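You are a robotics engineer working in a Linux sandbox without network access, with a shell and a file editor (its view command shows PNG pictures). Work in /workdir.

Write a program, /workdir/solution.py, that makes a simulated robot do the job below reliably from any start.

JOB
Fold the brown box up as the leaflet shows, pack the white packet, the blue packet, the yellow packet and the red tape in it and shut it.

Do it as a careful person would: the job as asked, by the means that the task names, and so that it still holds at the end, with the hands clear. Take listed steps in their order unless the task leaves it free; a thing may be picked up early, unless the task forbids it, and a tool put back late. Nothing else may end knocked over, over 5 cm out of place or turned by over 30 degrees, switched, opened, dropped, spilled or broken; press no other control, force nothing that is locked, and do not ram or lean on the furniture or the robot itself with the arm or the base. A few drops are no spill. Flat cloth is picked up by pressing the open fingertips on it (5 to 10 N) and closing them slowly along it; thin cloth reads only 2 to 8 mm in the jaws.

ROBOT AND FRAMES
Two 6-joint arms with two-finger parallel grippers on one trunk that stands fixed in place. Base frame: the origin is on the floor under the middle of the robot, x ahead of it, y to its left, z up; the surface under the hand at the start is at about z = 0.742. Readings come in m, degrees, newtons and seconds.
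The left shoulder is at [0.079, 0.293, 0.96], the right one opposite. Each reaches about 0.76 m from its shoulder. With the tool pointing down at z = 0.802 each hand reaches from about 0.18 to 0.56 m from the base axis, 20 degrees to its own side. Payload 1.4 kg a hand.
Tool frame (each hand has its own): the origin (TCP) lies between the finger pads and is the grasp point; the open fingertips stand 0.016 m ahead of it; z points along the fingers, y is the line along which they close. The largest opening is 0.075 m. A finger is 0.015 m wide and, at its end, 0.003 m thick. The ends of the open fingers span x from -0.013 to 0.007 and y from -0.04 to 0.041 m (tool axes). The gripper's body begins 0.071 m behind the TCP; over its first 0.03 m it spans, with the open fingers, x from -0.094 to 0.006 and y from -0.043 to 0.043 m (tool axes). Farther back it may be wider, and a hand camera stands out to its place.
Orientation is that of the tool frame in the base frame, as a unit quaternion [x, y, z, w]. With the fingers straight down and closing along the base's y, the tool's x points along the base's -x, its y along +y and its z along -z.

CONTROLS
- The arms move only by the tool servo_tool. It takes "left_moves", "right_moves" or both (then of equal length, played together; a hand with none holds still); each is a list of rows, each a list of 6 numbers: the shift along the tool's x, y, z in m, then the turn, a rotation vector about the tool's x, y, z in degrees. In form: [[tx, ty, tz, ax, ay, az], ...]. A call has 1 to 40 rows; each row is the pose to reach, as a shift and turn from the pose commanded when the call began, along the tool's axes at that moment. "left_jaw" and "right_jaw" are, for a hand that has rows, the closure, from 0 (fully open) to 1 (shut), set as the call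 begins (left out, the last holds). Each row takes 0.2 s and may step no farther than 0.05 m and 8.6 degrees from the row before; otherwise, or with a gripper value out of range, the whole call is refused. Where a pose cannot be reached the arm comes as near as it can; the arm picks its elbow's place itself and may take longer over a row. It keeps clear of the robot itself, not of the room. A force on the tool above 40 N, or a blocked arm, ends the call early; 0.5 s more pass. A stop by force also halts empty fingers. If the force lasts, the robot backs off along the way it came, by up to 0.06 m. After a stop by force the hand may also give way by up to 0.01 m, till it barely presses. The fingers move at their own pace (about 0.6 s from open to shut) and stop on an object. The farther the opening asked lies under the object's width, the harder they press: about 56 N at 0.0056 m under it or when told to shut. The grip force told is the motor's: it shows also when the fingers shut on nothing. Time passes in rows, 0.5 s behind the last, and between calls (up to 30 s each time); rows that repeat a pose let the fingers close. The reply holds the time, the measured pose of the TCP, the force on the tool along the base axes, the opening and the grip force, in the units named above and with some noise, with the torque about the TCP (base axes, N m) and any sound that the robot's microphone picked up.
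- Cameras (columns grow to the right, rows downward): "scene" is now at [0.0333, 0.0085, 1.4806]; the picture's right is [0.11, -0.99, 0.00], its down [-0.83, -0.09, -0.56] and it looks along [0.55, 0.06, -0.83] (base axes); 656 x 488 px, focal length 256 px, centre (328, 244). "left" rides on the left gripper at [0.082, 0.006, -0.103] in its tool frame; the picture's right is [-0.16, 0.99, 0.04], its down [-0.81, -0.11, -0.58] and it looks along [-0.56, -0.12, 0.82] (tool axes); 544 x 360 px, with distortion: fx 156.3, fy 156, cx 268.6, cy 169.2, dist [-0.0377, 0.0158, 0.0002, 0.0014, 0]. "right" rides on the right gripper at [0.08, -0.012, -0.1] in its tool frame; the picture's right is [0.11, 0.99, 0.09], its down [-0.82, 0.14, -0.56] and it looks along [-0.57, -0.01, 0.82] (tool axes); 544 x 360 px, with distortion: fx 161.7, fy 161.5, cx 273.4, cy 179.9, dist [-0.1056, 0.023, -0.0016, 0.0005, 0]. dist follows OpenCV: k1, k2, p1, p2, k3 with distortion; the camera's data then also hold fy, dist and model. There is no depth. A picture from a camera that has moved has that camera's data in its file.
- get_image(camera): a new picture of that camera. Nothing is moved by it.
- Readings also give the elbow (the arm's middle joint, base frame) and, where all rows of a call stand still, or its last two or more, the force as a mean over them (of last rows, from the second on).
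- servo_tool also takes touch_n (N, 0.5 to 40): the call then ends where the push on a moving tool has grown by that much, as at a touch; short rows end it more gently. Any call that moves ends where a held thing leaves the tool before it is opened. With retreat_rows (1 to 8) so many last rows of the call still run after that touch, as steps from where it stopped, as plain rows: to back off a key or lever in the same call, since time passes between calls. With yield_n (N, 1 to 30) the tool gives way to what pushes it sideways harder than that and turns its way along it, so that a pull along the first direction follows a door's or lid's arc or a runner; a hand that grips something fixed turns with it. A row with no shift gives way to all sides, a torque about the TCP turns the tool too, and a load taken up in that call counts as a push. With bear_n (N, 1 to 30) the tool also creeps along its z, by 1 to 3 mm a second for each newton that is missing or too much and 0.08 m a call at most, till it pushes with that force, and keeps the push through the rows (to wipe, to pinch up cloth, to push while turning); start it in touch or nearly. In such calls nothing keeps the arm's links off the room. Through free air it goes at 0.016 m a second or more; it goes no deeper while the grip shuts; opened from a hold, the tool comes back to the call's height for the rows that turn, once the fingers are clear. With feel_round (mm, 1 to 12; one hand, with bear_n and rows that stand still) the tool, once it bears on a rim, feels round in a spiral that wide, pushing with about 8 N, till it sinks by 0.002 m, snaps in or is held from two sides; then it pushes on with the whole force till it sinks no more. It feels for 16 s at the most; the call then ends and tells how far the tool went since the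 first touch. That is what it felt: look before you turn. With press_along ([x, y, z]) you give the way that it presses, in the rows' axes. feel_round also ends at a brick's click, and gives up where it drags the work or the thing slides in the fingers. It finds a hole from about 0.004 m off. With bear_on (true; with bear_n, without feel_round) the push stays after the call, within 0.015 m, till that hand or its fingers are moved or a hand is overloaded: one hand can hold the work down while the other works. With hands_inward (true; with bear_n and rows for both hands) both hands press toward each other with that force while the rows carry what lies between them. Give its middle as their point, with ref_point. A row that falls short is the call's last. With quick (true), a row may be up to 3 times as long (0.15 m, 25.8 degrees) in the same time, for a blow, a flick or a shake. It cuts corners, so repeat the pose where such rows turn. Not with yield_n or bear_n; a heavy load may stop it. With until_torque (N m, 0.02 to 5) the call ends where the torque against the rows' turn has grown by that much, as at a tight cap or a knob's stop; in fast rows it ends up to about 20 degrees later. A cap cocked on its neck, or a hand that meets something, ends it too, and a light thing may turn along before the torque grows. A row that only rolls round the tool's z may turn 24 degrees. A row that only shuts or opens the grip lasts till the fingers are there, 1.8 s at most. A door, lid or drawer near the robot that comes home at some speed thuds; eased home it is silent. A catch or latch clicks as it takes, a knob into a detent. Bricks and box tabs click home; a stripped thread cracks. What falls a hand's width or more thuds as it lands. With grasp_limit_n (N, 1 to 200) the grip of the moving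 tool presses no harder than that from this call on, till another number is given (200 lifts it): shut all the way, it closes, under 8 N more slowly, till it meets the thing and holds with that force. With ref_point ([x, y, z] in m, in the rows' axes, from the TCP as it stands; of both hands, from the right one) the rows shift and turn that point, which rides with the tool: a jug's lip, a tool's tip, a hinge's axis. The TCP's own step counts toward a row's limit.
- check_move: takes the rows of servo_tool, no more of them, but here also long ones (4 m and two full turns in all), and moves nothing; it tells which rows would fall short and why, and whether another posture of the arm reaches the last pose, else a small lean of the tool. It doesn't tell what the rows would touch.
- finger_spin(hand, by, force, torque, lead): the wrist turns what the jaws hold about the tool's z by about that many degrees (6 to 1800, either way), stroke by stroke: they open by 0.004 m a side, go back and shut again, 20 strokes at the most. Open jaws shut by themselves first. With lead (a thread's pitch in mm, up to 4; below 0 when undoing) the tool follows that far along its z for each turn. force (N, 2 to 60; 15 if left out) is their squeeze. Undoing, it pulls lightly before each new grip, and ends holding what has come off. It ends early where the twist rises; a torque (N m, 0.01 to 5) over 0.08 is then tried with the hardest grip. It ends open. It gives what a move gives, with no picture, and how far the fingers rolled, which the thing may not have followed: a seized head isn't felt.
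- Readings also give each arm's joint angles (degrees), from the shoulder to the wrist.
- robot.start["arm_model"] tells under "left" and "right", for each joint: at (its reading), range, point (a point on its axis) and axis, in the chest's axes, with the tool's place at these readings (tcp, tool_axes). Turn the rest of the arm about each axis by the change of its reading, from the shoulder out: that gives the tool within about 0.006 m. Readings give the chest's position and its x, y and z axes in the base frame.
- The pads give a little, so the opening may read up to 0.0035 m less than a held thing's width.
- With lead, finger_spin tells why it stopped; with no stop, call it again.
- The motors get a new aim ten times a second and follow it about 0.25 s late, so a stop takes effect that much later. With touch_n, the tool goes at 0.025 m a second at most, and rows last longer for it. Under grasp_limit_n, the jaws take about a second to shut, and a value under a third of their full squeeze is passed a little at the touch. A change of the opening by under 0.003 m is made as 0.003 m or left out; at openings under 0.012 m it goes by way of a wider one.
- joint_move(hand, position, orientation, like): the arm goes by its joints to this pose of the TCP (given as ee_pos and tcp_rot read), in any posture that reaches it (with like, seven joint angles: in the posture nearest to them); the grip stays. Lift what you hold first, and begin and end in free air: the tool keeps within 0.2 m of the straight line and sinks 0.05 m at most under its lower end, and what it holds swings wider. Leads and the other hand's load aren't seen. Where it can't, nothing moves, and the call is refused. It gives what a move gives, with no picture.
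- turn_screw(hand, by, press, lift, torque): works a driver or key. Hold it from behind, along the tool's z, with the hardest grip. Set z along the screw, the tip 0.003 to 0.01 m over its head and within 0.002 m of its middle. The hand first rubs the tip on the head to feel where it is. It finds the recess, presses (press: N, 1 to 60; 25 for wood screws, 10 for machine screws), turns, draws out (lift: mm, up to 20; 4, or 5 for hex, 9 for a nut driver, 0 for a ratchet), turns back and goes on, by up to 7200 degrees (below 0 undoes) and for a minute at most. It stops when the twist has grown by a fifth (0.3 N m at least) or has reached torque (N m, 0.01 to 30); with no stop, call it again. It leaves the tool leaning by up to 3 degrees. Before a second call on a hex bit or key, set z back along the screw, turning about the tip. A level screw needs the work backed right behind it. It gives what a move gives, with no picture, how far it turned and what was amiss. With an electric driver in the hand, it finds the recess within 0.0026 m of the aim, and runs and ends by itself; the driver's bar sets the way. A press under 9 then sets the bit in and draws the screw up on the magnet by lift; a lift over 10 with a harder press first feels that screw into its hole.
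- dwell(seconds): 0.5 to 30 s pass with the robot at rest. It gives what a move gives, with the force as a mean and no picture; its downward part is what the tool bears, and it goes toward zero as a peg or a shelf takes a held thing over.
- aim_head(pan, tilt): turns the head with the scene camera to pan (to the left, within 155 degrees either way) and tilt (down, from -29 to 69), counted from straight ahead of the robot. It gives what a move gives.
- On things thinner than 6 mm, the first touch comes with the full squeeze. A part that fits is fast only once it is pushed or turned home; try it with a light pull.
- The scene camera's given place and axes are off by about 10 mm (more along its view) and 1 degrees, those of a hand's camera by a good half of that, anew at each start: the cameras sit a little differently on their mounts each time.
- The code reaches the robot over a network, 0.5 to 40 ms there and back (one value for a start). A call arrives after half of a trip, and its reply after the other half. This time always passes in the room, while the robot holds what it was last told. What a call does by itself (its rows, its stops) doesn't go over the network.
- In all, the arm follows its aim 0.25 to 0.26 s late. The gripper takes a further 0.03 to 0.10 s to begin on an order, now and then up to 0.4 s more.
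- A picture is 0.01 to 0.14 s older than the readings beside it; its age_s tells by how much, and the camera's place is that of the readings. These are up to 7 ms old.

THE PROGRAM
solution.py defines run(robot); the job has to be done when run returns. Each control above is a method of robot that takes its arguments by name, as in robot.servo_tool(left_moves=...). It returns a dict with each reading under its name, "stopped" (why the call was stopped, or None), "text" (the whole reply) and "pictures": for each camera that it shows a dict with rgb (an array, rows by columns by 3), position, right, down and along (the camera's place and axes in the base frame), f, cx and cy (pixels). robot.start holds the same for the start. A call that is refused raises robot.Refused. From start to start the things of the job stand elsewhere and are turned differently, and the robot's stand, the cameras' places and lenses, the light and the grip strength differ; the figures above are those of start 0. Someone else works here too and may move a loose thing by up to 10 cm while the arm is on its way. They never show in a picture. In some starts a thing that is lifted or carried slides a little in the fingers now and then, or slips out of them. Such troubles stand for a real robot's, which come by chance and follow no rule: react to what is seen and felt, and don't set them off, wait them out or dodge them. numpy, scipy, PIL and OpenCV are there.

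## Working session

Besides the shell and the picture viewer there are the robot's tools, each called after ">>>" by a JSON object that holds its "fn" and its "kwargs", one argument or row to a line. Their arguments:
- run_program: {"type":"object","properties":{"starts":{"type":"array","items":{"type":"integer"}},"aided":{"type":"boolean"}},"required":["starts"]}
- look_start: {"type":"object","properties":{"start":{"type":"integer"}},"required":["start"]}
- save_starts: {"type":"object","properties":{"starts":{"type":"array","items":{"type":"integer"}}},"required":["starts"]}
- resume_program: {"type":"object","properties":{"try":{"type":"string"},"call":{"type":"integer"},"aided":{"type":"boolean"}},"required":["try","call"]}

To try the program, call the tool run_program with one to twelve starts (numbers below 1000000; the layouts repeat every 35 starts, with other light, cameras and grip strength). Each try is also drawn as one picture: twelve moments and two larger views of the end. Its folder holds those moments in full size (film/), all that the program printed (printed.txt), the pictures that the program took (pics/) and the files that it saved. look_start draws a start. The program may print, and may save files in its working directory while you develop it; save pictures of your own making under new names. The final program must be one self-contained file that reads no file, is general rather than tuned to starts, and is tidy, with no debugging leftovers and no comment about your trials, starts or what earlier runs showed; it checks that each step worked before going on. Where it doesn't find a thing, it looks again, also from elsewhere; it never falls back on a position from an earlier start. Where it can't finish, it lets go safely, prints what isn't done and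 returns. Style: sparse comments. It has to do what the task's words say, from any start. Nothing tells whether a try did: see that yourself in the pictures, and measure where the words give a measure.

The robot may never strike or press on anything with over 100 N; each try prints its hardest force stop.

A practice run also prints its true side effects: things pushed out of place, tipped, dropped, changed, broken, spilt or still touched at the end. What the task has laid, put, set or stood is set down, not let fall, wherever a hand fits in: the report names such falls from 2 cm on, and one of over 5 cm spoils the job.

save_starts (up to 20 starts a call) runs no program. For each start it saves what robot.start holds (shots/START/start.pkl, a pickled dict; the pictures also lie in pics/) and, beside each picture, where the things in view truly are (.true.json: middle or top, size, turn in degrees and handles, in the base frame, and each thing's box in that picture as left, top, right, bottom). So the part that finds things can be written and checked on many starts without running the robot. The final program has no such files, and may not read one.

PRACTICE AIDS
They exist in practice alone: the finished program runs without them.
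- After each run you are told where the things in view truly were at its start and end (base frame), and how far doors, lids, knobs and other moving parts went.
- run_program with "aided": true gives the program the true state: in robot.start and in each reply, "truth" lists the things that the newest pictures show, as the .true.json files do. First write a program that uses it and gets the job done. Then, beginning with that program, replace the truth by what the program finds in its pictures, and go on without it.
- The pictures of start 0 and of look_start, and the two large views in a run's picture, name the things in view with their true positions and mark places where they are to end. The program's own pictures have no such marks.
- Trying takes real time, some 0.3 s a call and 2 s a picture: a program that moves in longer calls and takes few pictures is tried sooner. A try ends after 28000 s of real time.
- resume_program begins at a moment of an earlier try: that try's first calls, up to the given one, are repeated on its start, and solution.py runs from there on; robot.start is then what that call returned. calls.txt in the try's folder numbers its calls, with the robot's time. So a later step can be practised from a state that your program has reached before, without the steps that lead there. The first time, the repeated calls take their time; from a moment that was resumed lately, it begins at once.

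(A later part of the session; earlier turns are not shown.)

>>> {"fn": "run_program", "kwargs": {
  "starts": [786,803,771,772,773,776,779,781,787,791,794,798]
}}

```text
start 786: the program ran to its end; ended at 1705 s after 753 calls; force stops 1, the hardest at 40 N; side effects: none; picture: runs/131_start786/film.png
truly, at the start (base frame, m): brown box middle [0.315, -0.138, 0.736], turned 146.0 degrees; white packet middle [0.426, 0.205, 0.746], turned -108.0 degrees; brown box inside top [0.314, -0.14, 0.738], turned 146.0 degrees; blue packet middle [0.469, 0.127, 0.745], turned -112.0 degrees; yellow packet middle [0.369, 0.112, 0.745], turned 29.0 degrees; red tape middle [0.547, 0.008, 0.744], turned 51.0 degrees; brown box front wall middle [0.384, -0.037, 0.736], turned to -0.0 degrees (shut 90.0, open 0.0); brown box wall top middle [0.4, -0.014, 0.736], turned to -0.0 degrees (shut 90.0, open 0.0); brown box right side middle [0.218, -0.072, 0.736], turned to 0.0 degrees (shut 90.0, open 0.0); brown box right front ear middle [0.287, 0.029, 0.736], turned to -0.0 degrees (shut 90.0, open 0.0); brown box inner wall middle [0.416, 0.01, 0.736], turned to 0.0 degrees (shut 90.0, open 0.0); brown box left side middle [0.411, -0.204, 0.736], turned to 0.0 degrees (shut 90.0, open 0.0); brown box left front ear middle [0.48, -0.103, 0.736], turned to -0.0 degrees (shut 90.0, open 0.0); large buffing wheel middle [0.475, 0.294, 0.742], turned -151.0 degrees; brown box back wall middle [0.246, -0.239, 0.736], turned to -0.0 degrees (shut 90.0, open 0.0); brown box right back ear middle [0.149, -0.173, 0.736], turned to 0.0 degrees (shut 90.0, open 0.0)
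truly, at the end (base frame, m): brown box middle [0.449, 0.046, 0.736], turned 157.0 degrees; white packet middle [0.493, 0.062, 0.749], turned -112.0 degrees; brown box inside top [0.448, 0.045, 0.738], turned 157.0 degrees; blue packet middle [0.643, -0.069, 0.745], turned 170.0 degrees; yellow packet middle [0.181, -0.143, 0.745], turned -129.0 degrees; red tape middle [0.401, 0.019, 0.747], turned -173.0 degrees; medium buffing wheel middle [0.418, 0.386, 0.742], turned -97.0 degrees; brown box lid flap middle [0.351, -0.186, 0.927], turned to 54.6 degrees (shut 90.0, open 0.0); box leaflet middle [0.516, -0.335, 0.868], turned -128.0 degrees; large buffing wheel middle [0.475, 0.294, 0.742], turned -151.0 degrees
truly, parts that move: brown box front wall turns from 90 (shut) to 0 (open) degrees: -0 at the start, -0.1 to 90.6 on the way, 89.5 at the end; brown box wall top turns from 90 (shut) to 0 (open) degrees: -0 at the start, -0.8 to 97.8 on the way, 94.1 at the end; brown box right side turns from 90 (shut) to 0 (open) degrees: 0 at the start, 0 to 145.8 on the way, 90.1 at the end; brown box right front ear turns from 90 (shut) to 0 (open) degrees: -0 at the start, -21.9 to 152.2 on the way, 89.6 at the end; brown box inner wall turns from 90 (shut) to 0 (open) degrees: 0 at the start, -0.3 to 107.6 on the way, 85.1 at the end; brown box left side turns from 90 (shut) to 0 (open) degrees: 0 at the start, 0 to 145.8 on the way, 89.7 at the end; brown box left front ear turns from 90 (shut) to 0 (open) degrees: -0 at the start, -21.9 to 152.5 on the way, 89.6 at the end; brown box back wall turns from 90 (shut) to 0 (open) degrees: -0 at the start, -0.2 to 90.5 on the way, 40.2 at the end
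Not done: pack it, shut it (not found: the yellow packet).

start 803: the program ran to its end; ended at 2339 s after 1059 calls; force stops 0; side effects: none; picture: runs/131_start803/film.png
truly, at the start (base frame, m): brown box middle [0.337, -0.055, 0.748], turned 137.0 degrees; white packet middle [0.511, 0.249, 0.757], turned 27.0 degrees; brown box inside top [0.336, -0.056, 0.749], turned 137.0 degrees; blue packet middle [0.705, -0.054, 0.757], turned -91.0 degrees; yellow packet middle [0.588, -0.039, 0.756], turned -139.0 degrees; red tape middle [0.555, 0.074, 0.756], turned 147.0 degrees; brown box back wall middle [0.253, -0.144, 0.748], turned to -0.0 degrees (shut 90.0, open 0.0); brown box left back ear middle [0.339, -0.224, 0.748], turned to 0.0 degrees (shut 90.0, open 0.0); brown box left side middle [0.422, -0.135, 0.748], turned to 0.0 degrees (shut 90.0, open 0.0); brown box right front ear middle [0.335, 0.115, 0.748], turned to -0.0 degrees (shut 90.0, open 0.0); brown box right back ear middle [0.168, -0.064, 0.748], turned to 0.0 degrees (shut 90.0, open 0.0); brown box right side middle [0.251, 0.025, 0.748], turned to -0.0 degrees (shut 90.0, open 0.0); brown box lid middle [0.173, -0.23, 0.748], turned to 0.0 degrees (shut 90.0, open 0.0); brown box front wall middle [0.42, 0.035, 0.748], turned to -0.0 degrees (shut 90.0, open 0.0); brown box left lid wing middle [0.249, -0.305, 0.748], turned to 0.0 degrees (shut 90.0, open 0.0); brown box wall top middle [0.44, 0.056, 0.748], turned to -0.0 degrees (shut 90.0, open 0.0)
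truly, at the end (base frame, m): brown box middle [0.361, -0.024, 0.748], turned 164.0 degrees; white packet middle [0.385, -0.075, 0.76], turned -15.0 degrees; brown box inside top [0.361, -0.026, 0.749], turned 164.0 degrees; blue packet middle [0.685, -0.034, 0.757], turned -91.0 degrees; yellow packet middle [0.4, 0.003, 0.759], turned 164.0 degrees; red tape middle [0.331, 0.01, 0.759], turned 168.0 degrees; brown box lid flap middle [0.288, -0.277, 0.927], turned to 56.1 degrees (shut 90.0, open 0.0); brown box lid middle [0.305, -0.218, 0.843], turned to 6.8 degrees (shut 90.0, open 0.0); brown box right lid wing middle [0.227, -0.184, 0.86], turned to 96.0 degrees (shut 90.0, open 0.0); medium buffing wheel middle [0.456, 0.418, 0.753], turned -125.0 degrees; brown box left lid wing middle [0.389, -0.231, 0.86], turned to 96.7 degrees (shut 90.0, open 0.0); battery cell middle [-0.112, -0.696, 0.785], turned 50.0 degrees; battery cell middle [-0.145, -0.667, 0.785], turned 50.0 degrees; large buffing wheel middle [0.529, 0.358, 0.753], turned -140.0 degrees
truly, parts that move: brown box back wall turns from 90 (shut) to 0 (open) degrees: -0 at the start, -0.2 to 90.5 on the way, 37.6 at the end; brown box left back ear turns from 90 (shut) to 0 (open) degrees: 0 at the start, -34.7 to 147 on the way, 86.6 at the end; brown box left side turns from 90 (shut) to 0 (open) degrees: 0 at the start, 0 to 150.1 on the way, 89.8 at the end; brown box right front ear turns from 90 (shut) to 0 (open) degrees: -0 at the start, -29 to 153 on the way, 89.6 at the end; brown box right back ear turns from 90 (shut) to 0 (open) degrees: 0 at the start, -29.4 to 158 on the way, 92.5 at the end; brown box right side turns from 90 (shut) to 0 (open) degrees: -0 at the start,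 -0 to 148.7 on the way, 89.7 at the end; brown box lid turns from 90 (shut) to 0 (open) degrees: 0 at the start, -3.6 to 20.6 on the way, 6.8 at the end; brown box front wall turns from 90 (shut) to 0 (open) degrees: -0 at the start, -0.5 to 90.5 on the way, 89.5 at the end
Not done: pack it, shut it (no hand gets at the blue packet).

start 771: the program ran to its end; ended at 1616 s after 810 calls; force stops 0; side effects: none; picture: runs/131_start771/film.png
truly, at the start (base frame, m): brown box middle [0.445, -0.045, 0.732], turned 166.0 degrees; white packet middle [0.323, 0.156, 0.741], turned 63.0 degrees; brown box inside top [0.444, -0.047, 0.733], turned 166.0 degrees; blue packet middle [0.549, 0.216, 0.741], turned 174.0 degrees; yellow packet middle [0.647, 0.23, 0.74], turned -1.0 degrees; red tape middle [0.444, 0.2, 0.74], turned 42.0 degrees; brown box right back ear middle [0.302, -0.136, 0.732], turned to 0.0 degrees (shut 90.0, open 0.0); brown box right side middle [0.331, -0.017, 0.732], turned to 0.0 degrees (shut 90.0, open 0.0); brown box back wall middle [0.416, -0.164, 0.732], turned to -0.0 degrees (shut 90.0, open 0.0); polishing case middle [0.203, 0.587, 0.767], turned -92.0 degrees; brown box right lid wing middle [0.283, -0.256, 0.732], turned to 0.0 degrees (shut 90.0, open 0.0); brown box right front ear middle [0.36, 0.101, 0.732], turned to -0.0 degrees (shut 90.0, open 0.0); brown box lid middle [0.388, -0.278, 0.732], turned to 0.0 degrees (shut 90.0, open 0.0); brown box front wall middle [0.474, 0.073, 0.732], turned to -0.0 degrees (shut 90.0, open 0.0); white polish bar middle [0.386, 0.57, 0.742], turned -81.0 degrees; small buffing wheel middle [0.371, 0.394, 0.737], turned -57.0 degrees
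truly, at the end (base frame, m): brown box inside top [0.425, -0.021, 0.733], turned 179.0 degrees; polishing case middle [0.203, 0.587, 0.767], turned -92.0 degrees; white polish bar middle [0.386, 0.57, 0.742], turned -81.0 degrees; small buffing wheel middle [0.371, 0.394, 0.737], turned -57.0 degrees; large buffing wheel middle [0.27, 0.316, 0.737], turned -61.0 degrees; green polish bar middle [0.39, 0.629, 0.742], turned -93.0 degrees; oil bottle middle [0.438, 0.445, 0.768], turned -35.0 degrees; brown polish bar middle [0.432, 0.525, 0.742], turned -63.0 degrees; wax tin middle [0.383, 0.734, 0.743], turned -60.0 degrees; knurled nut middle [0.423, 0.333, 0.738], turned 130.0 degrees
truly, parts that move: brown box right back ear turns from 90 (shut) to 0 (open) degrees: 0 at the start, -15.9 to 149.6 on the way, 89.5 at the end; brown box right side turns from 90 (shut) to 0 (open) degrees: 0 at the start, 0 to 143.3 on the way, 89.9 at the end; brown box back wall turns from 90 (shut) to 0 (open) degrees: -0 at the start, -0.2 to 90.5 on the way, 87.7 at the end; brown box right lid wing turns from 90 (shut) to 0 (open) degrees: 0 at the start, 0 to 161.8 on the way, 95.2 at the end; brown box right front ear turns from 90 (shut) to 0 (open) degrees: -0 at the start, -15.3 to 153.9 on the way, 89.6 at the end; brown box lid turns from 90 (shut) to 0 (open) degrees: 0 at the start, -2.4 to 94.4 on the way, 94.4 at the end; brown box front wall turns from 90 (shut) to 0 (open) degrees: -0 at the start, -0.8 to 91.6 on the way, 89.5 at the end; brown box left back ear turns from 90 (shut) to 0 (open) degrees: 0 at the start, -28 to 152.1 on the way, 89.5 at the end

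start 772: the program ran to its end; ended at 1753 s after 814 calls; force stops 4, the hardest at 41 N; side effects: none; picture: runs/131_start772/film.png
truly, at the start (base frame, m): brown box middle [0.343, -0.131, 0.732], turned 160.0 degrees; white packet middle [0.36, 0.114, 0.742], turned -33.0 degrees; brown box inside top [0.343, -0.133, 0.734], turned 160.0 degrees; blue packet middle [0.575, 0.004, 0.741], turned 15.0 degrees; yellow packet middle [0.488, 0.123, 0.741], turned -110.0 degrees; red tape middle [0.29, 0.138, 0.74], turned 70.0 degrees; small buffing wheel middle [0.37, 0.229, 0.738], turned -90.0 degrees; oil bottle middle [0.387, 0.294, 0.769], turned -149.0 degrees; brown box inner wall middle [0.404, 0.038, 0.732], turned to 0.0 degrees (shut 90.0, open 0.0); knurled nut middle [0.439, 0.277, 0.738], turned 75.0 degrees; brown box wall top middle [0.394, 0.011, 0.732], turned to -0.0 degrees (shut 90.0, open 0.0); brown box right side middle [0.233, -0.092, 0.732], turned to 0.0 degrees (shut 90.0, open 0.0); large buffing wheel middle [0.258, 0.269, 0.738], turned -96.0 degrees; brown box right front ear middle [0.275, 0.023, 0.732], turned to -0.0 degrees (shut 90.0, open 0.0); brown box back wall middle [0.302, -0.246, 0.732], turned to -0.0 degrees (shut 90.0, open 0.0); brown box front wall middle [0.385, -0.016, 0.732], turned to -0.0 degrees (shut 90.0, open 0.0)
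truly, at the end (base frame, m): brown box middle [0.371, -0.025, 0.732], turned -179.0 degrees; polishing case middle [0.269, 0.507, 0.768], turned -96.0 degrees; medium buffing wheel middle [0.173, 0.278, 0.738], turned -96.0 degrees; large buffing wheel middle [0.258, 0.269, 0.738], turned -96.0 degrees; oil bottle middle [0.387, 0.294, 0.769], turned -149.0 degrees; green polish bar middle [0.49, 0.527, 0.743], turned -94.0 degrees; brown polish bar middle [0.446, 0.364, 0.743], turned -48.0 degrees; white polish bar middle [0.5, 0.46, 0.743], turned -107.0 degrees; wax tin middle [0.498, 0.61, 0.744], turned -95.0 degrees; small buffing wheel middle [0.37, 0.229, 0.738], turned -90.0 degrees; knurled nut middle [0.439, 0.277, 0.738], turned 75.0 degrees
truly, parts that move: brown box inner wall turns from 90 (shut) to 0 (open) degrees: 0 at the start, -0.7 to 108.3 on the way, 84.7 at the end; brown box wall top turns from 90 (shut) to 0 (open) degrees: -0 at the start, -0 to 98.4 on the way, 94.5 at the end; brown box right side turns from 90 (shut) to 0 (open) degrees: 0 at the start, 0 to 149.3 on the way, 90.1 at the end; brown box right front ear turns from 90 (shut) to 0 (open) degrees: -0 at the start, -31.2 to 154.2 on the way, 89.6 at the end; brown box back wall turns from 90 (shut) to 0 (open) degrees: -0 at the start, -0.2 to 90.5 on the way, 87.7 at the end; brown box front wall turns from 90 (shut) to 0 (open) degrees: -0 at the start, -0.7 to 90.9 on the way, 89.5 at the end; brown box right back ear turns from 90 (shut) to 0 (open) degrees: 0 at the start, -31.7 to 151.4 on the way, 89.5 at the end; brown box left side turns from 90 (shut) to 0 (open) degrees: 0 at the start, 0 to 154.6 on the way, 90.7 at the end

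start 773: the program ran to its end; ended at 1718 s after 835 calls; force stops 0; side effects: none; picture: runs/131_start773/film.png
truly, at the start (base frame, m): brown box middle [0.469, -0.127, 0.742], turned -176.0 degrees; white packet middle [0.376, 0.218, 0.751], turned -180.0 degrees; brown box inside top [0.469, -0.128, 0.743], turned -176.0 degrees; blue packet middle [0.542, 0.135, 0.751], turned 23.0 degrees; yellow packet middle [0.396, 0.14, 0.75], turned -135.0 degrees; red tape middle [0.661, 0.154, 0.75], turned 43.0 degrees; small buffing wheel middle [0.36, 0.302, 0.747], turned -87.0 degrees; large buffing wheel middle [0.244, 0.276, 0.747], turned -90.0 degrees; knurled nut middle [0.419, 0.308, 0.748], turned 69.0 degrees; brown box inner wall middle [0.455, 0.052, 0.742], turned to 0.0 degrees (shut 90.0, open 0.0); oil bottle middle [0.438, 0.39, 0.778], turned -39.0 degrees; brown box right front ear middle [0.343, -0.014, 0.742], turned to -0.0 degrees (shut 90.0, open 0.0); brown box right side middle [0.352, -0.136, 0.742], turned to 0.0 degrees (shut 90.0, open 0.0); brown box wall top middle [0.457, 0.024, 0.742], turned to -0.0 degrees (shut 90.0, open 0.0); brown box front wall middle [0.459, -0.005, 0.742], turned to -0.0 degrees (shut 90.0, open 0.0); brown polish bar middle [0.403, 0.465, 0.752], turned -88.0 degrees
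truly, at the end (base frame, m): polishing case middle [0.212, 0.519, 0.777], turned -85.0 degrees; white polish bar middle [0.388, 0.516, 0.752], turned -83.0 degrees; brown polish bar middle [0.403, 0.465, 0.752], turned -88.0 degrees; green polish bar middle [0.415, 0.577, 0.752], turned -74.0 degrees; oil bottle middle [0.438, 0.39, 0.778], turned -39.0 degrees; large buffing wheel middle [0.244, 0.276, 0.747], turned -90.0 degrees; wax tin middle [0.408, 0.678, 0.753], turned -70.0 degrees; small buffing wheel middle [0.36, 0.302, 0.747], turned -87.0 degrees; knurled nut middle [0.419, 0.308, 0.748], turned 69.0 degrees; polishing kit leaflet middle [0.609, 0.553, 0.873], turned -85.0 degrees
truly, parts that move: brown box inner wall turns from 90 (shut) to 0 (open) degrees: 0 at the start, 0 to 108.2 on the way, 85.3 at the end; brown box right front ear turns from 90 (shut) to 0 (open) degrees: -0 at the start, -11.3 to 149.7 on the way, 89.6 at the end; brown box right side turns from 90 (shut) to 0 (open) degrees: 0 at the start, 0 to 141.5 on the way, 89.8 at the end; brown box wall top turns from 90 (shut) to 0 (open) degrees: -0 at the start, -0 to 98.2 on the way, 93.9 at the end; brown box front wall turns from 90 (shut) to 0 (open) degrees: -0 at the start, -0.1 to 92.3 on the way, 89.5 at the end; brown box right back ear turns from 90 (shut) to 0 (open) degrees: 0 at the start, -11.6 to 151.3 on the way, 89.5 at the end; brown box right lid wing turns from 90 (shut) to 0 (open) degrees: 0 at the start, 0 to 161.7 on the way, 94.9 at the end; brown box left front ear turns from 90 (shut) to 0 (open) degrees: -0 at the start, -8.8 to 151 on the way, 89.6 at the end

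start 776: the program ran to its end; ended at 1701 s after 798 calls; force stops 0; side effects: none; picture: runs/131_start776/film.png
truly, at the start (base frame, m): brown box middle [0.527, -0.214, 0.745], turned 158.0 degrees; white packet middle [0.698, 0.067, 0.754], turned -80.0 degrees; brown box inside top [0.527, -0.216, 0.746], turned 158.0 degrees; blue packet middle [0.509, 0.132, 0.754], turned -77.0 degrees; yellow packet middle [0.623, 0.079, 0.753], turned 143.0 degrees; red tape middle [0.44, 0.099, 0.753], turned 156.0 degrees; large buffing wheel middle [0.425, 0.255, 0.75], turned -126.0 degrees; medium buffing wheel middle [0.307, 0.301, 0.75], turned -129.0 degrees; small buffing wheel middle [0.497, 0.271, 0.75], turned -110.0 degrees; brown box right side middle [0.419, -0.17, 0.745], turned to 0.0 degrees (shut 90.0, open 0.0); knurled nut middle [0.567, 0.23, 0.751], turned 118.0 degrees; brown box right back ear middle [0.373, -0.283, 0.745], turned to 0.0 degrees (shut 90.0, open 0.0); brown box right front ear middle [0.466, -0.057, 0.745], turned to -0.0 degrees (shut 90.0, open 0.0); oil bottle middle [0.611, 0.338, 0.781], turned -93.0 degrees; brown box back wall middle [0.481, -0.328, 0.745], turned to -0.0 degrees (shut 90.0, open 0.0); brown box front wall middle [0.574, -0.101, 0.745], turned to -0.0 degrees (shut 90.0, open 0.0)
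truly, at the end (base frame, m): brown box middle [0.463, -0.044, 0.745], turned -176.0 degrees; polishing case middle [0.403, 0.553, 0.78], turned -93.0 degrees; medium buffing wheel middle [0.307, 0.301, 0.75], turned -129.0 degrees; large buffing wheel middle [0.425, 0.255, 0.75], turned -126.0 degrees
truly, parts that move: brown box right side turns from 90 (shut) to 0 (open) degrees: 0 at the start, 0 to 140.2 on the way, 89.9 at the end; brown box right back ear turns from 90 (shut) to 0 (open) degrees: 0 at the start, -8.8 to 156.6 on the way, 89.5 at the end; brown box right front ear turns from 90 (shut) to 0 (open) degrees: -0 at the start, -8.6 to 150 on the way, 89.6 at the end; brown box back wall turns from 90 (shut) to 0 (open) degrees: -0 at the start, -0.5 to 90.5 on the way, 87.7 at the end; brown box front wall turns from 90 (shut) to 0 (open) degrees: -0 at the start, -0.1 to 91.9 on the way, 89.5 at the end; brown box right lid wing turns from 90 (shut) to 0 (open) degrees: 0 at the start, 0 to 161.7 on the way, 95 at the end; brown box wall top turns from 90 (shut) to 0 (open) degrees: -0 at the start, -0.1 to 97.9 on the way, 93.8 at the end; brown box inner wall turns from 90 (shut) to 0 (open) degrees: 0 at the start, 0 to 111.2 on the way, 85.4 at the end

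start 779: the program ran to its end; ended at 1654 s after 793 calls; force stops 1, the hardest at 40 N; side effects: none; picture: runs/131_start779/film.png
truly, at the start (base frame, m): brown box middle [0.476, -0.06, 0.734], turned 167.0 degrees; white packet middle [0.578, 0.224, 0.743], turned 163.0 degrees; brown box inside top [0.475, -0.061, 0.735], turned 167.0 degrees; blue packet middle [0.666, 0.292, 0.743], turned 170.0 degrees; yellow packet middle [0.487, 0.341, 0.742], turned -70.0 degrees; red tape middle [0.345, 0.238, 0.742], turned -138.0 degrees; brown box right side middle [0.362, -0.032, 0.734], turned to 0.0 degrees (shut 90.0, open 0.0); brown box right back ear middle [0.334, -0.151, 0.734], turned to 0.0 degrees (shut 90.0, open 0.0); brown box back wall middle [0.447, -0.178, 0.734], turned to -0.0 degrees (shut 90.0, open 0.0); large buffing wheel middle [0.276, 0.406, 0.739], turned -97.0 degrees; brown box right front ear middle [0.391, 0.087, 0.734], turned to -0.0 degrees (shut 90.0, open 0.0); medium buffing wheel middle [0.192, 0.377, 0.739], turned -122.0 degrees; brown box right lid wing middle [0.315, -0.271, 0.734], turned to 0.0 degrees (shut 90.0, open 0.0); small buffing wheel middle [0.352, 0.439, 0.739], turned -41.0 degrees; brown box front wall middle [0.504, 0.059, 0.734], turned to -0.0 degrees (shut 90.0, open 0.0); brown box lid middle [0.42, -0.292, 0.734], turned to 0.0 degrees (shut 90.0, open 0.0)
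truly, at the end (base frame, m): brown box middle [0.435, -0.027, 0.734], turned -176.0 degrees; large buffing wheel middle [0.276, 0.406, 0.739], turned -97.0 degrees; polishing case middle [0.238, 0.67, 0.769], turned -80.0 degrees; medium buffing wheel middle [0.192, 0.377, 0.739], turned -122.0 degrees; small buffing wheel middle [0.352, 0.439, 0.739], turned -41.0 degrees; oil bottle middle [0.437, 0.546, 0.77], turned -79.0 degrees; white polish bar middle [0.422, 0.643, 0.744], turned -82.0 degrees; knurled nut middle [0.468, 0.456, 0.74], turned 76.0 degrees; brown polish bar middle [0.49, 0.592, 0.744], turned -101.0 degrees
truly, parts that move: brown box right side turns from 90 (shut) to 0 (open) degrees: 0 at the start, 0 to 141.6 on the way, 89.6 at the end; brown box right back ear turns from 90 (shut) to 0 (open) degrees: 0 at the start, -11.8 to 147.8 on the way, 89.5 at the end; brown box back wall turns from 90 (shut) to 0 (open) degrees: -0 at the start, -0.8 to 90.5 on the way, 87.7 at the end; brown box right front ear turns from 90 (shut) to 0 (open) degrees: -0 at the start, -11.6 to 151.6 on the way, 89.6 at the end; brown box right lid wing turns from 90 (shut) to 0 (open) degrees: 0 at the start, 0 to 161.3 on the way, 94.7 at the end; brown box front wall turns from 90 (shut) to 0 (open) degrees: -0 at the start, -0.1 to 91.3 on the way, 89.5 at the end; brown box lid turns from 90 (shut) to 0 (open) degrees: 0 at the start, -3.6 to 94.4 on the way, 94.4 at the end; brown box wall top turns from 90 (shut) to 0 (open) degrees: -0 at the start, -0.1 to 97.9 on the way, 93.5 at the end

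start 781: the program ran to its end; ended at 1701 s after 798 calls; force stops 0; side effects: none; picture: runs/131_start781/film.png
truly, at the start (base frame, m): brown box middle [0.353, -0.222, 0.737], turned -178.0 degrees; white packet middle [0.469, 0.031, 0.747], turned -86.0 degrees; brown box inside top [0.353, -0.224, 0.739], turned -178.0 degrees; blue packet middle [0.423, 0.141, 0.746], turned -23.0 degrees; yellow packet middle [0.59, 0.116, 0.746], turned 100.0 degrees; red tape middle [0.342, 0.101, 0.745], turned -73.0 degrees; brown box right side middle [0.236, -0.227, 0.737], turned to 0.0 degrees (shut 90.0, open 0.0); brown box front wall middle [0.348, -0.1, 0.737], turned to -0.0 degrees (shut 90.0, open 0.0); brown box back wall middle [0.358, -0.344, 0.737], turned to -0.0 degrees (shut 90.0, open 0.0); brown box left side middle [0.47, -0.217, 0.737], turned to 0.0 degrees (shut 90.0, open 0.0); brown box wall top middle [0.346, -0.071, 0.737], turned to -0.0 degrees (shut 90.0, open 0.0); brown box right front ear middle [0.231, -0.105, 0.737], turned to -0.0 degrees (shut 90.0, open 0.0); small buffing wheel middle [0.346, 0.251, 0.743], turned -126.0 degrees; brown box right back ear middle [0.241, -0.349, 0.737], turned to 0.0 degrees (shut 90.0, open 0.0); brown box inner wall middle [0.345, -0.042, 0.737], turned to 0.0 degrees (shut 90.0, open 0.0); brown box left front ear middle [0.464, -0.094, 0.737], turned to -0.0 degrees (shut 90.0, open 0.0)
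truly, at the end (base frame, m): polishing case middle [0.208, 0.556, 0.773], turned -97.0 degrees; oil bottle middle [0.335, 0.366, 0.774], turned -46.0 degrees; white polish bar middle [0.398, 0.488, 0.748], turned -90.0 degrees; medium buffing wheel middle [0.181, 0.298, 0.743], turned -137.0 degrees; large buffing wheel middle [0.261, 0.29, 0.743], turned -118.0 degrees; green polish bar middle [0.449, 0.555, 0.748], turned -80.0 degrees; wax tin middle [0.444, 0.624, 0.749], turned -104.0 degrees; brown polish bar middle [0.446, 0.42, 0.748], turned -59.0 degrees; knurled nut middle [0.403, 0.345, 0.743], turned 59.0 degrees; small buffing wheel middle [0.346, 0.251, 0.743], turned -126.0 degrees
truly, parts that move: brown box right side turns from 90 (shut) to 0 (open) degrees: 0 at the start, 0 to 145.2 on the way, 90.2 at the end; brown box front wall turns from 90 (shut) to 0 (open) degrees: -0 at the start, -0.1 to 91.5 on the way, 89.5 at the end; brown box back wall turns from 90 (shut) to 0 (open) degrees: -0 at the start, -0.7 to 90.5 on the way, 87.7 at the end; brown box left side turns from 90 (shut) to 0 (open) degrees: 0 at the start, 0 to 145.7 on the way, 89.7 at the end; brown box wall top turns from 90 (shut) to 0 (open) degrees: -0 at the start, -0 to 98.1 on the way, 94.3 at the end; brown box right front ear turns from 90 (shut) to 0 (open) degrees: -0 at the start, -20.2 to 151.4 on the way, 89.6 at the end; brown box right back ear turns from 90 (shut) to 0 (open) degrees: 0 at the start, -20.5 to 154.1 on the way, 89.5 at the end; brown box inner wall turns from 90 (shut) to 0 (open) degrees: 0 at the start, 0 to 107.8 on the way, 84.8 at the end

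start 787: the program ran to its end; ended at 1619 s after 769 calls; force stops 2, the hardest at 40 N; side effects: none; picture: runs/131_start787/film.png
truly, at the start (base frame, m): brown box middle [0.442, -0.321, 0.741], turned 169.0 degrees; white packet middle [0.45, -0.027, 0.751], turned -26.0 degrees; brown box inside top [0.442, -0.322, 0.743], turned 169.0 degrees; blue packet middle [0.354, -0.093, 0.75], turned 155.0 degrees; yellow packet middle [0.538, 0.043, 0.75], turned -180.0 degrees; red tape middle [0.664, -0.023, 0.749], turned -11.0 degrees; polishing case middle [0.345, 0.413, 0.777], turned -94.0 degrees; brown box right side middle [0.327, -0.299, 0.741], turned to 0.0 degrees (shut 90.0, open 0.0); brown box right front ear middle [0.35, -0.178, 0.741], turned to -0.0 degrees (shut 90.0, open 0.0); brown box front wall middle [0.465, -0.201, 0.741], turned to -0.0 degrees (shut 90.0, open 0.0); brown box wall top middle [0.47, -0.172, 0.741], turned to -0.0 degrees (shut 90.0, open 0.0); brown box right back ear middle [0.304, -0.418, 0.741], turned to 0.0 degrees (shut 90.0, open 0.0); brown box inner wall middle [0.475, -0.144, 0.741], turned to 0.0 degrees (shut 90.0, open 0.0); brown box back wall middle [0.419, -0.441, 0.741], turned to -0.0 degrees (shut 90.0, open 0.0); white polish bar middle [0.519, 0.384, 0.752], turned -92.0 degrees; oil bottle middle [0.486, 0.246, 0.778], turned -56.0 degrees
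truly, at the end (base frame, m): brown box inside top [0.404, -0.116, 0.743], turned -177.0 degrees; polishing case middle [0.345, 0.413, 0.777], turned -94.0 degrees; white polish bar middle [0.519, 0.384, 0.752], turned -92.0 degrees; wax tin middle [0.552, 0.541, 0.753], turned -34.0 degrees; green polish bar middle [0.553, 0.466, 0.752], turned -67.0 degrees; medium buffing wheel middle [0.257, 0.17, 0.747], turned -70.0 degrees; brown box back wall middle [0.408, -0.212, 0.767], turned to 87.7 degrees (shut 90.0, open 0.0)
truly, parts that move: brown box right side turns from 90 (shut) to 0 (open) degrees: 0 at the start, 0 to 147.8 on the way, 89.7 at the end; brown box right front ear turns from 90 (shut) to 0 (open) degrees: -0 at the start, -26.9 to 151.6 on the way, 89.6 at the end; brown box front wall turns from 90 (shut) to 0 (open) degrees: -0 at the start, -0.1 to 91.4 on the way, 89.5 at the end; brown box wall top turns from 90 (shut) to 0 (open) degrees: -0 at the start, -0.2 to 98 on the way, 94 at the end; brown box right back ear turns from 90 (shut) to 0 (open) degrees: 0 at the start, -27.3 to 157.4 on the way, 89.5 at the end; brown box inner wall turns from 90 (shut) to 0 (open) degrees: 0 at the start, 0 to 108.6 on the way, 85.4 at the end; brown box back wall turns from 90 (shut) to 0 (open) degrees: -0 at the start, -0.6 to 90.5 on the way, 87.7 at the end; brown box left side turns from 90 (shut) to 0 (open) degrees: 0 at the start, 0 to 140.6 on the way, 89.7 at the end

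start 791: the program ran to its end; ended at 1621 s after 778 calls; force stops 0; side effects: none; picture: runs/131_start791/film.png
truly, at the start (base frame, m): brown box middle [0.386, -0.063, 0.75], turned 173.0 degrees; white packet middle [0.472, 0.172, 0.759], turned 78.0 degrees; brown box inside top [0.386, -0.065, 0.751], turned 173.0 degrees; blue packet middle [0.594, 0.135, 0.759], turned 65.0 degrees; yellow packet middle [0.4, 0.222, 0.758], turned -19.0 degrees; red tape middle [0.324, 0.18, 0.758], turned 21.0 degrees; brown box right side middle [0.27, -0.05, 0.75], turned to 0.0 degrees (shut 90.0, open 0.0); brown box back wall middle [0.373, -0.185, 0.75], turned to -0.0 degrees (shut 90.0, open 0.0); brown box right back ear middle [0.256, -0.171, 0.75], turned to 0.0 degrees (shut 90.0, open 0.0); brown box front wall middle [0.4, 0.058, 0.75], turned to -0.0 degrees (shut 90.0, open 0.0); brown box right front ear middle [0.284, 0.072, 0.75], turned to -0.0 degrees (shut 90.0, open 0.0); brown box left side middle [0.503, -0.076, 0.75], turned to 0.0 degrees (shut 90.0, open 0.0); brown box left back ear middle [0.489, -0.197, 0.75], turned to 0.0 degrees (shut 90.0, open 0.0); brown box wall top middle [0.404, 0.087, 0.75], turned to -0.0 degrees (shut 90.0, open 0.0); brown box lid middle [0.359, -0.301, 0.75], turned to 0.0 degrees (shut 90.0, open 0.0); small buffing wheel middle [0.301, 0.381, 0.755], turned -74.0 degrees
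truly, at the end (base frame, m): brown box middle [0.414, -0.019, 0.75], turned 178.0 degrees; polishing case middle [0.211, 0.621, 0.785], turned -91.0 degrees; large buffing wheel middle [0.226, 0.389, 0.755], turned -97.0 degrees; small buffing wheel middle [0.301, 0.381, 0.755], turned -74.0 degrees; oil bottle middle [0.413, 0.492, 0.786], turned -107.0 degrees; brown polish bar middle [0.396, 0.544, 0.76], turned -87.0 degrees; white polish bar middle [0.39, 0.594, 0.76], turned -89.0 degrees; knurled nut middle [0.372, 0.382, 0.756], turned 108.0 degrees; green polish bar middle [0.392, 0.671, 0.76], turned -104.0 degrees; battery cell middle [0.322, -0.838, 0.787], turned 89.0 degrees; battery cell middle [0.366, -0.838, 0.787], turned 89.0 degrees; battery cell middle [0.233, -0.881, 0.787], turned 89.0 degrees; drilled block middle [0.321, -0.86, 0.76], turned -91.0 degrees; battery cell middle [0.41, -0.839, 0.787], turned 89.0 degrees
truly, parts that move: brown box right side turns from 90 (shut) to 0 (open) degrees: 0 at the start, 0 to 139.7 on the way, 89.7 at the end; brown box back wall turns from 90 (shut) to 0 (open) degrees: -0 at the start, -0.6 to 90.5 on the way, 87.7 at the end; brown box right back ear turns from 90 (shut) to 0 (open) degrees: 0 at the start, -7.8 to 156 on the way, 89.5 at the end; brown box front wall turns from 90 (shut) to 0 (open) degrees: -0 at the start, -0.1 to 90.7 on the way, 89.5 at the end; brown box right front ear turns from 90 (shut) to 0 (open) degrees: -0 at the start, -7.5 to 151.6 on the way, 89.6 at the end; brown box left side turns from 90 (shut) to 0 (open) degrees: 0 at the start, 0 to 145.1 on the way, 89.7 at the end; brown box left back ear turns from 90 (shut) to 0 (open) degrees: 0 at the start,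 -20.1 to 151.3 on the way, 89.5 at the end; brown box wall top turns from 90 (shut) to 0 (open) degrees: -0 at the start, -0.1 to 98.2 on the way, 94.4 at the end

start 794: the program ran to its end; ended at 1543 s after 743 calls; force stops 0; side effects: none; picture: runs/131_start794/film.png
truly, at the start (base frame, m): brown box middle [0.419, -0.126, 0.746], turned 179.0 degrees; white packet middle [0.44, 0.168, 0.756], turned 125.0 degrees; brown box inside top [0.419, -0.128, 0.748], turned 179.0 degrees; blue packet middle [0.275, 0.188, 0.755], turned 6.0 degrees; yellow packet middle [0.469, 0.25, 0.755], turned 62.0 degrees; red tape middle [0.628, 0.15, 0.754], turned -126.0 degrees; knurled nut middle [0.343, 0.303, 0.752], turned 78.0 degrees; brown box right side middle [0.302, -0.124, 0.746], turned to 0.0 degrees (shut 90.0, open 0.0); brown box right front ear middle [0.304, -0.001, 0.746], turned to -0.0 degrees (shut 90.0, open 0.0); small buffing wheel middle [0.287, 0.347, 0.752], turned -100.0 degrees; large buffing wheel middle [0.212, 0.338, 0.752], turned -70.0 degrees; oil bottle middle [0.414, 0.395, 0.783], turned -102.0 degrees; brown box right back ear middle [0.299, -0.246, 0.746], turned to 0.0 degrees (shut 90.0, open 0.0); brown box front wall middle [0.421, -0.004, 0.746], turned to -0.0 degrees (shut 90.0, open 0.0); brown box wall top middle [0.422, 0.025, 0.746], turned to -0.0 degrees (shut 90.0, open 0.0); brown box inner wall middle [0.423, 0.053, 0.746], turned to 0.0 degrees (shut 90.0, open 0.0)
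truly, at the end (base frame, m): brown box middle [0.415, -0.007, 0.746], turned 179.0 degrees; polishing case middle [0.17, 0.578, 0.782], turned -86.0 degrees; green polish bar middle [0.335, 0.606, 0.757], turned -86.0 degrees; white polish bar middle [0.36, 0.548, 0.757], turned -77.0 degrees; brown polish bar middle [0.376, 0.464, 0.757], turned -75.0 degrees; large buffing wheel middle [0.212, 0.338, 0.752], turned -70.0 degrees; small buffing wheel middle [0.287, 0.347, 0.752], turned -100.0 degrees; oil bottle middle [0.414, 0.395, 0.783], turned -102.0 degrees; wax tin middle [0.362, 0.681, 0.758], turned -28.0 degrees; knurled nut middle [0.343, 0.303, 0.752], turned 78.0 degrees; polishing kit leaflet middle [0.562, 0.593, 0.877], turned -83.0 degrees
truly, parts that move: brown box right side turns from 90 (shut) to 0 (open) degrees: 0 at the start, 0 to 143.4 on the way, 89.9 at the end; brown box right front ear turns from 90 (shut) to 0 (open) degrees: -0 at the start, -15.7 to 149.8 on the way, 89.6 at the end; brown box right back ear turns from 90 (shut) to 0 (open) degrees: 0 at the start, -16.1 to 156.4 on the way, 89.5 at the end; brown box front wall turns from 90 (shut) to 0 (open) degrees: -0 at the start, -0.5 to 91.2 on the way, 89.5 at the end; brown box wall top turns from 90 (shut) to 0 (open) degrees: -0 at the start, -0 to 98.2 on the way, 94.4 at the end; brown box inner wall turns from 90 (shut) to 0 (open) degrees: 0 at the start, 0 to 110.1 on the way, 84.8 at the end; brown box back wall turns from 90 (shut) to 0 (open) degrees: -0 at the start, -0.7 to 90.5 on the way, 87.7 at the end; brown box right lid wing turns from 90 (shut) to 0 (open) degrees: 0 at the start, 0 to 160.2 on the way, 94.1 at the end

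start 798: the program ran to its end; ended at 1894 s after 901 calls; force stops 0; side effects: none; picture: runs/131_start798/film.png
truly, at the start (base frame, m): brown box middle [0.477, -0.332, 0.732], turned 176.0 degrees; white packet middle [0.617, -0.117, 0.741], turned -167.0 degrees; brown box inside top [0.477, -0.334, 0.733], turned 176.0 degrees; blue packet middle [0.561, 0.027, 0.741], turned 37.0 degrees; yellow packet middle [0.421, -0.073, 0.74], turned -73.0 degrees; red tape middle [0.465, 0.01, 0.74], turned 147.0 degrees; polishing case middle [0.394, 0.421, 0.767], turned -91.0 degrees; brown box right front ear middle [0.368, -0.203, 0.732], turned to -0.0 degrees (shut 90.0, open 0.0); brown box right side middle [0.36, -0.325, 0.732], turned to 0.0 degrees (shut 90.0, open 0.0); brown polish bar middle [0.557, 0.315, 0.742], turned -90.0 degrees; brown box front wall middle [0.484, -0.21, 0.732], turned to -0.0 degrees (shut 90.0, open 0.0); white polish bar middle [0.612, 0.377, 0.742], turned -123.0 degrees; brown box wall top middle [0.486, -0.181, 0.732], turned to -0.0 degrees (shut 90.0, open 0.0); wax tin middle [0.595, 0.532, 0.743], turned -115.0 degrees; oil bottle middle [0.572, 0.256, 0.768], turned -65.0 degrees; green polish bar middle [0.62, 0.472, 0.742], turned -71.0 degrees
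truly, at the end (base frame, m): brown box inside top [0.451, -0.113, 0.733], turned 177.0 degrees; polishing case middle [0.394, 0.421, 0.767], turned -91.0 degrees
truly, parts that move: brown box right front ear turns from 90 (shut) to 0 (open) degrees: -0 at the start, -19.1 to 151.1 on the way, 89.6 at the end; brown box right side turns from 90 (shut) to 0 (open) degrees: 0 at the start, 0 to 144.8 on the way, 90.2 at the end; brown box front wall turns from 90 (shut) to 0 (open) degrees: -0 at the start, -0.1 to 90.6 on the way, 89.5 at the end; brown box wall top turns from 90 (shut) to 0 (open) degrees: -0 at the start, -0.1 to 97.5 on the way, 94.3 at the end; brown box inner wall turns from 90 (shut) to 0 (open) degrees: 0 at the start, -1 to 109.6 on the way, 84.9 at the end; brown box right back ear turns from 90 (shut) to 0 (open) degrees: 0 at the start, -19.4 to 156 on the way, 89.5 at the end; brown box back wall turns from 90 (shut) to 0 (open) degrees: -0 at the start, -0.2 to 90.5 on the way, 87.7 at the end; brown box left front ear turns from 90 (shut) to 0 (open) degrees: -0 at the start, -22.4 to 148 on the way, 89.6 at the end
```

```bash
cd /workdir/runs/131_start786; ls; ls pics | tail -60 | grep png | tr '\n' ' '; tail -50 calls.txt | cut -c1-110
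```

```text
calls.txt
film
film.png
pics
printed.txt
solution.py
667_scene.png 680_left.png 681_scene.png 683_left.png 684_scene.png 697_left.png 698_scene.png 705_left.png 706_scene.png 709_right.png 710_scene.png 722_right.png 723_scene.png 726_left.png 727_scene.png 740_left.png 741_scene.png 744_right.png 745_scene.png 764_left.png 765_scene.png 767_scene.png 771_left.png 773_left.png 775_left.png 777_left.png 780_right.png 783_right.png 786_right.png 788_right.png 704 1498.0 s servo_tool
705 1504.0 s servo_tool
706 1504.0 s get_image
707 1504.1 s get_image
708 1514.9 s servo_tool
709 1519.1 s servo_tool
710 1520.6 s servo_tool
711 1523.0 s servo_tool
712 1524.1 s servo_tool
713 1525.6 s servo_tool
714 1532.1 s servo_tool
715 1539.6 s dwell
716 1540.7 s servo_tool
717 1541.9 s servo_tool
718 1543.2 s servo_tool
719 1548.0 s servo_tool
720 1550.5 s servo_tool
721 1558.1 s servo_tool
722 1565.6 s dwell
723 1570.9 s servo_tool
724 1573.4 s servo_tool
725 1576.6 s servo_tool
726 1576.6 s get_image
727 1576.6 s get_image
728 1582.5 s servo_tool
729 1582.5 s get_image
730 1595.4 s servo_tool
731 1599.7 s servo_tool
732 1600.4 s joint_move
733 1600.4 s get_image
734 1608.9 s servo_tool
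735 1608.9 s get_image
736 1615.8 s servo_tool
737 1615.8 s get_image
738 1624.3 s servo_tool
739 1624.3 s get_image
740 1639.8 s servo_tool
741 1641.5 s servo_tool
742 1641.5 s get_image
743 1656.2 s servo_tool
744 1661.1 s servo_tool
745 1661.1 s get_image
746 1675.7 s servo_tool
747 1675.7 s get_image
748 1691.2 s servo_tool
749 1691.2 s get_image
750 1701.3 s servo_tool
751 1702.4 s servo_tool
752 1703.5 s servo_tool
753 1705.2 s servo_tool
```

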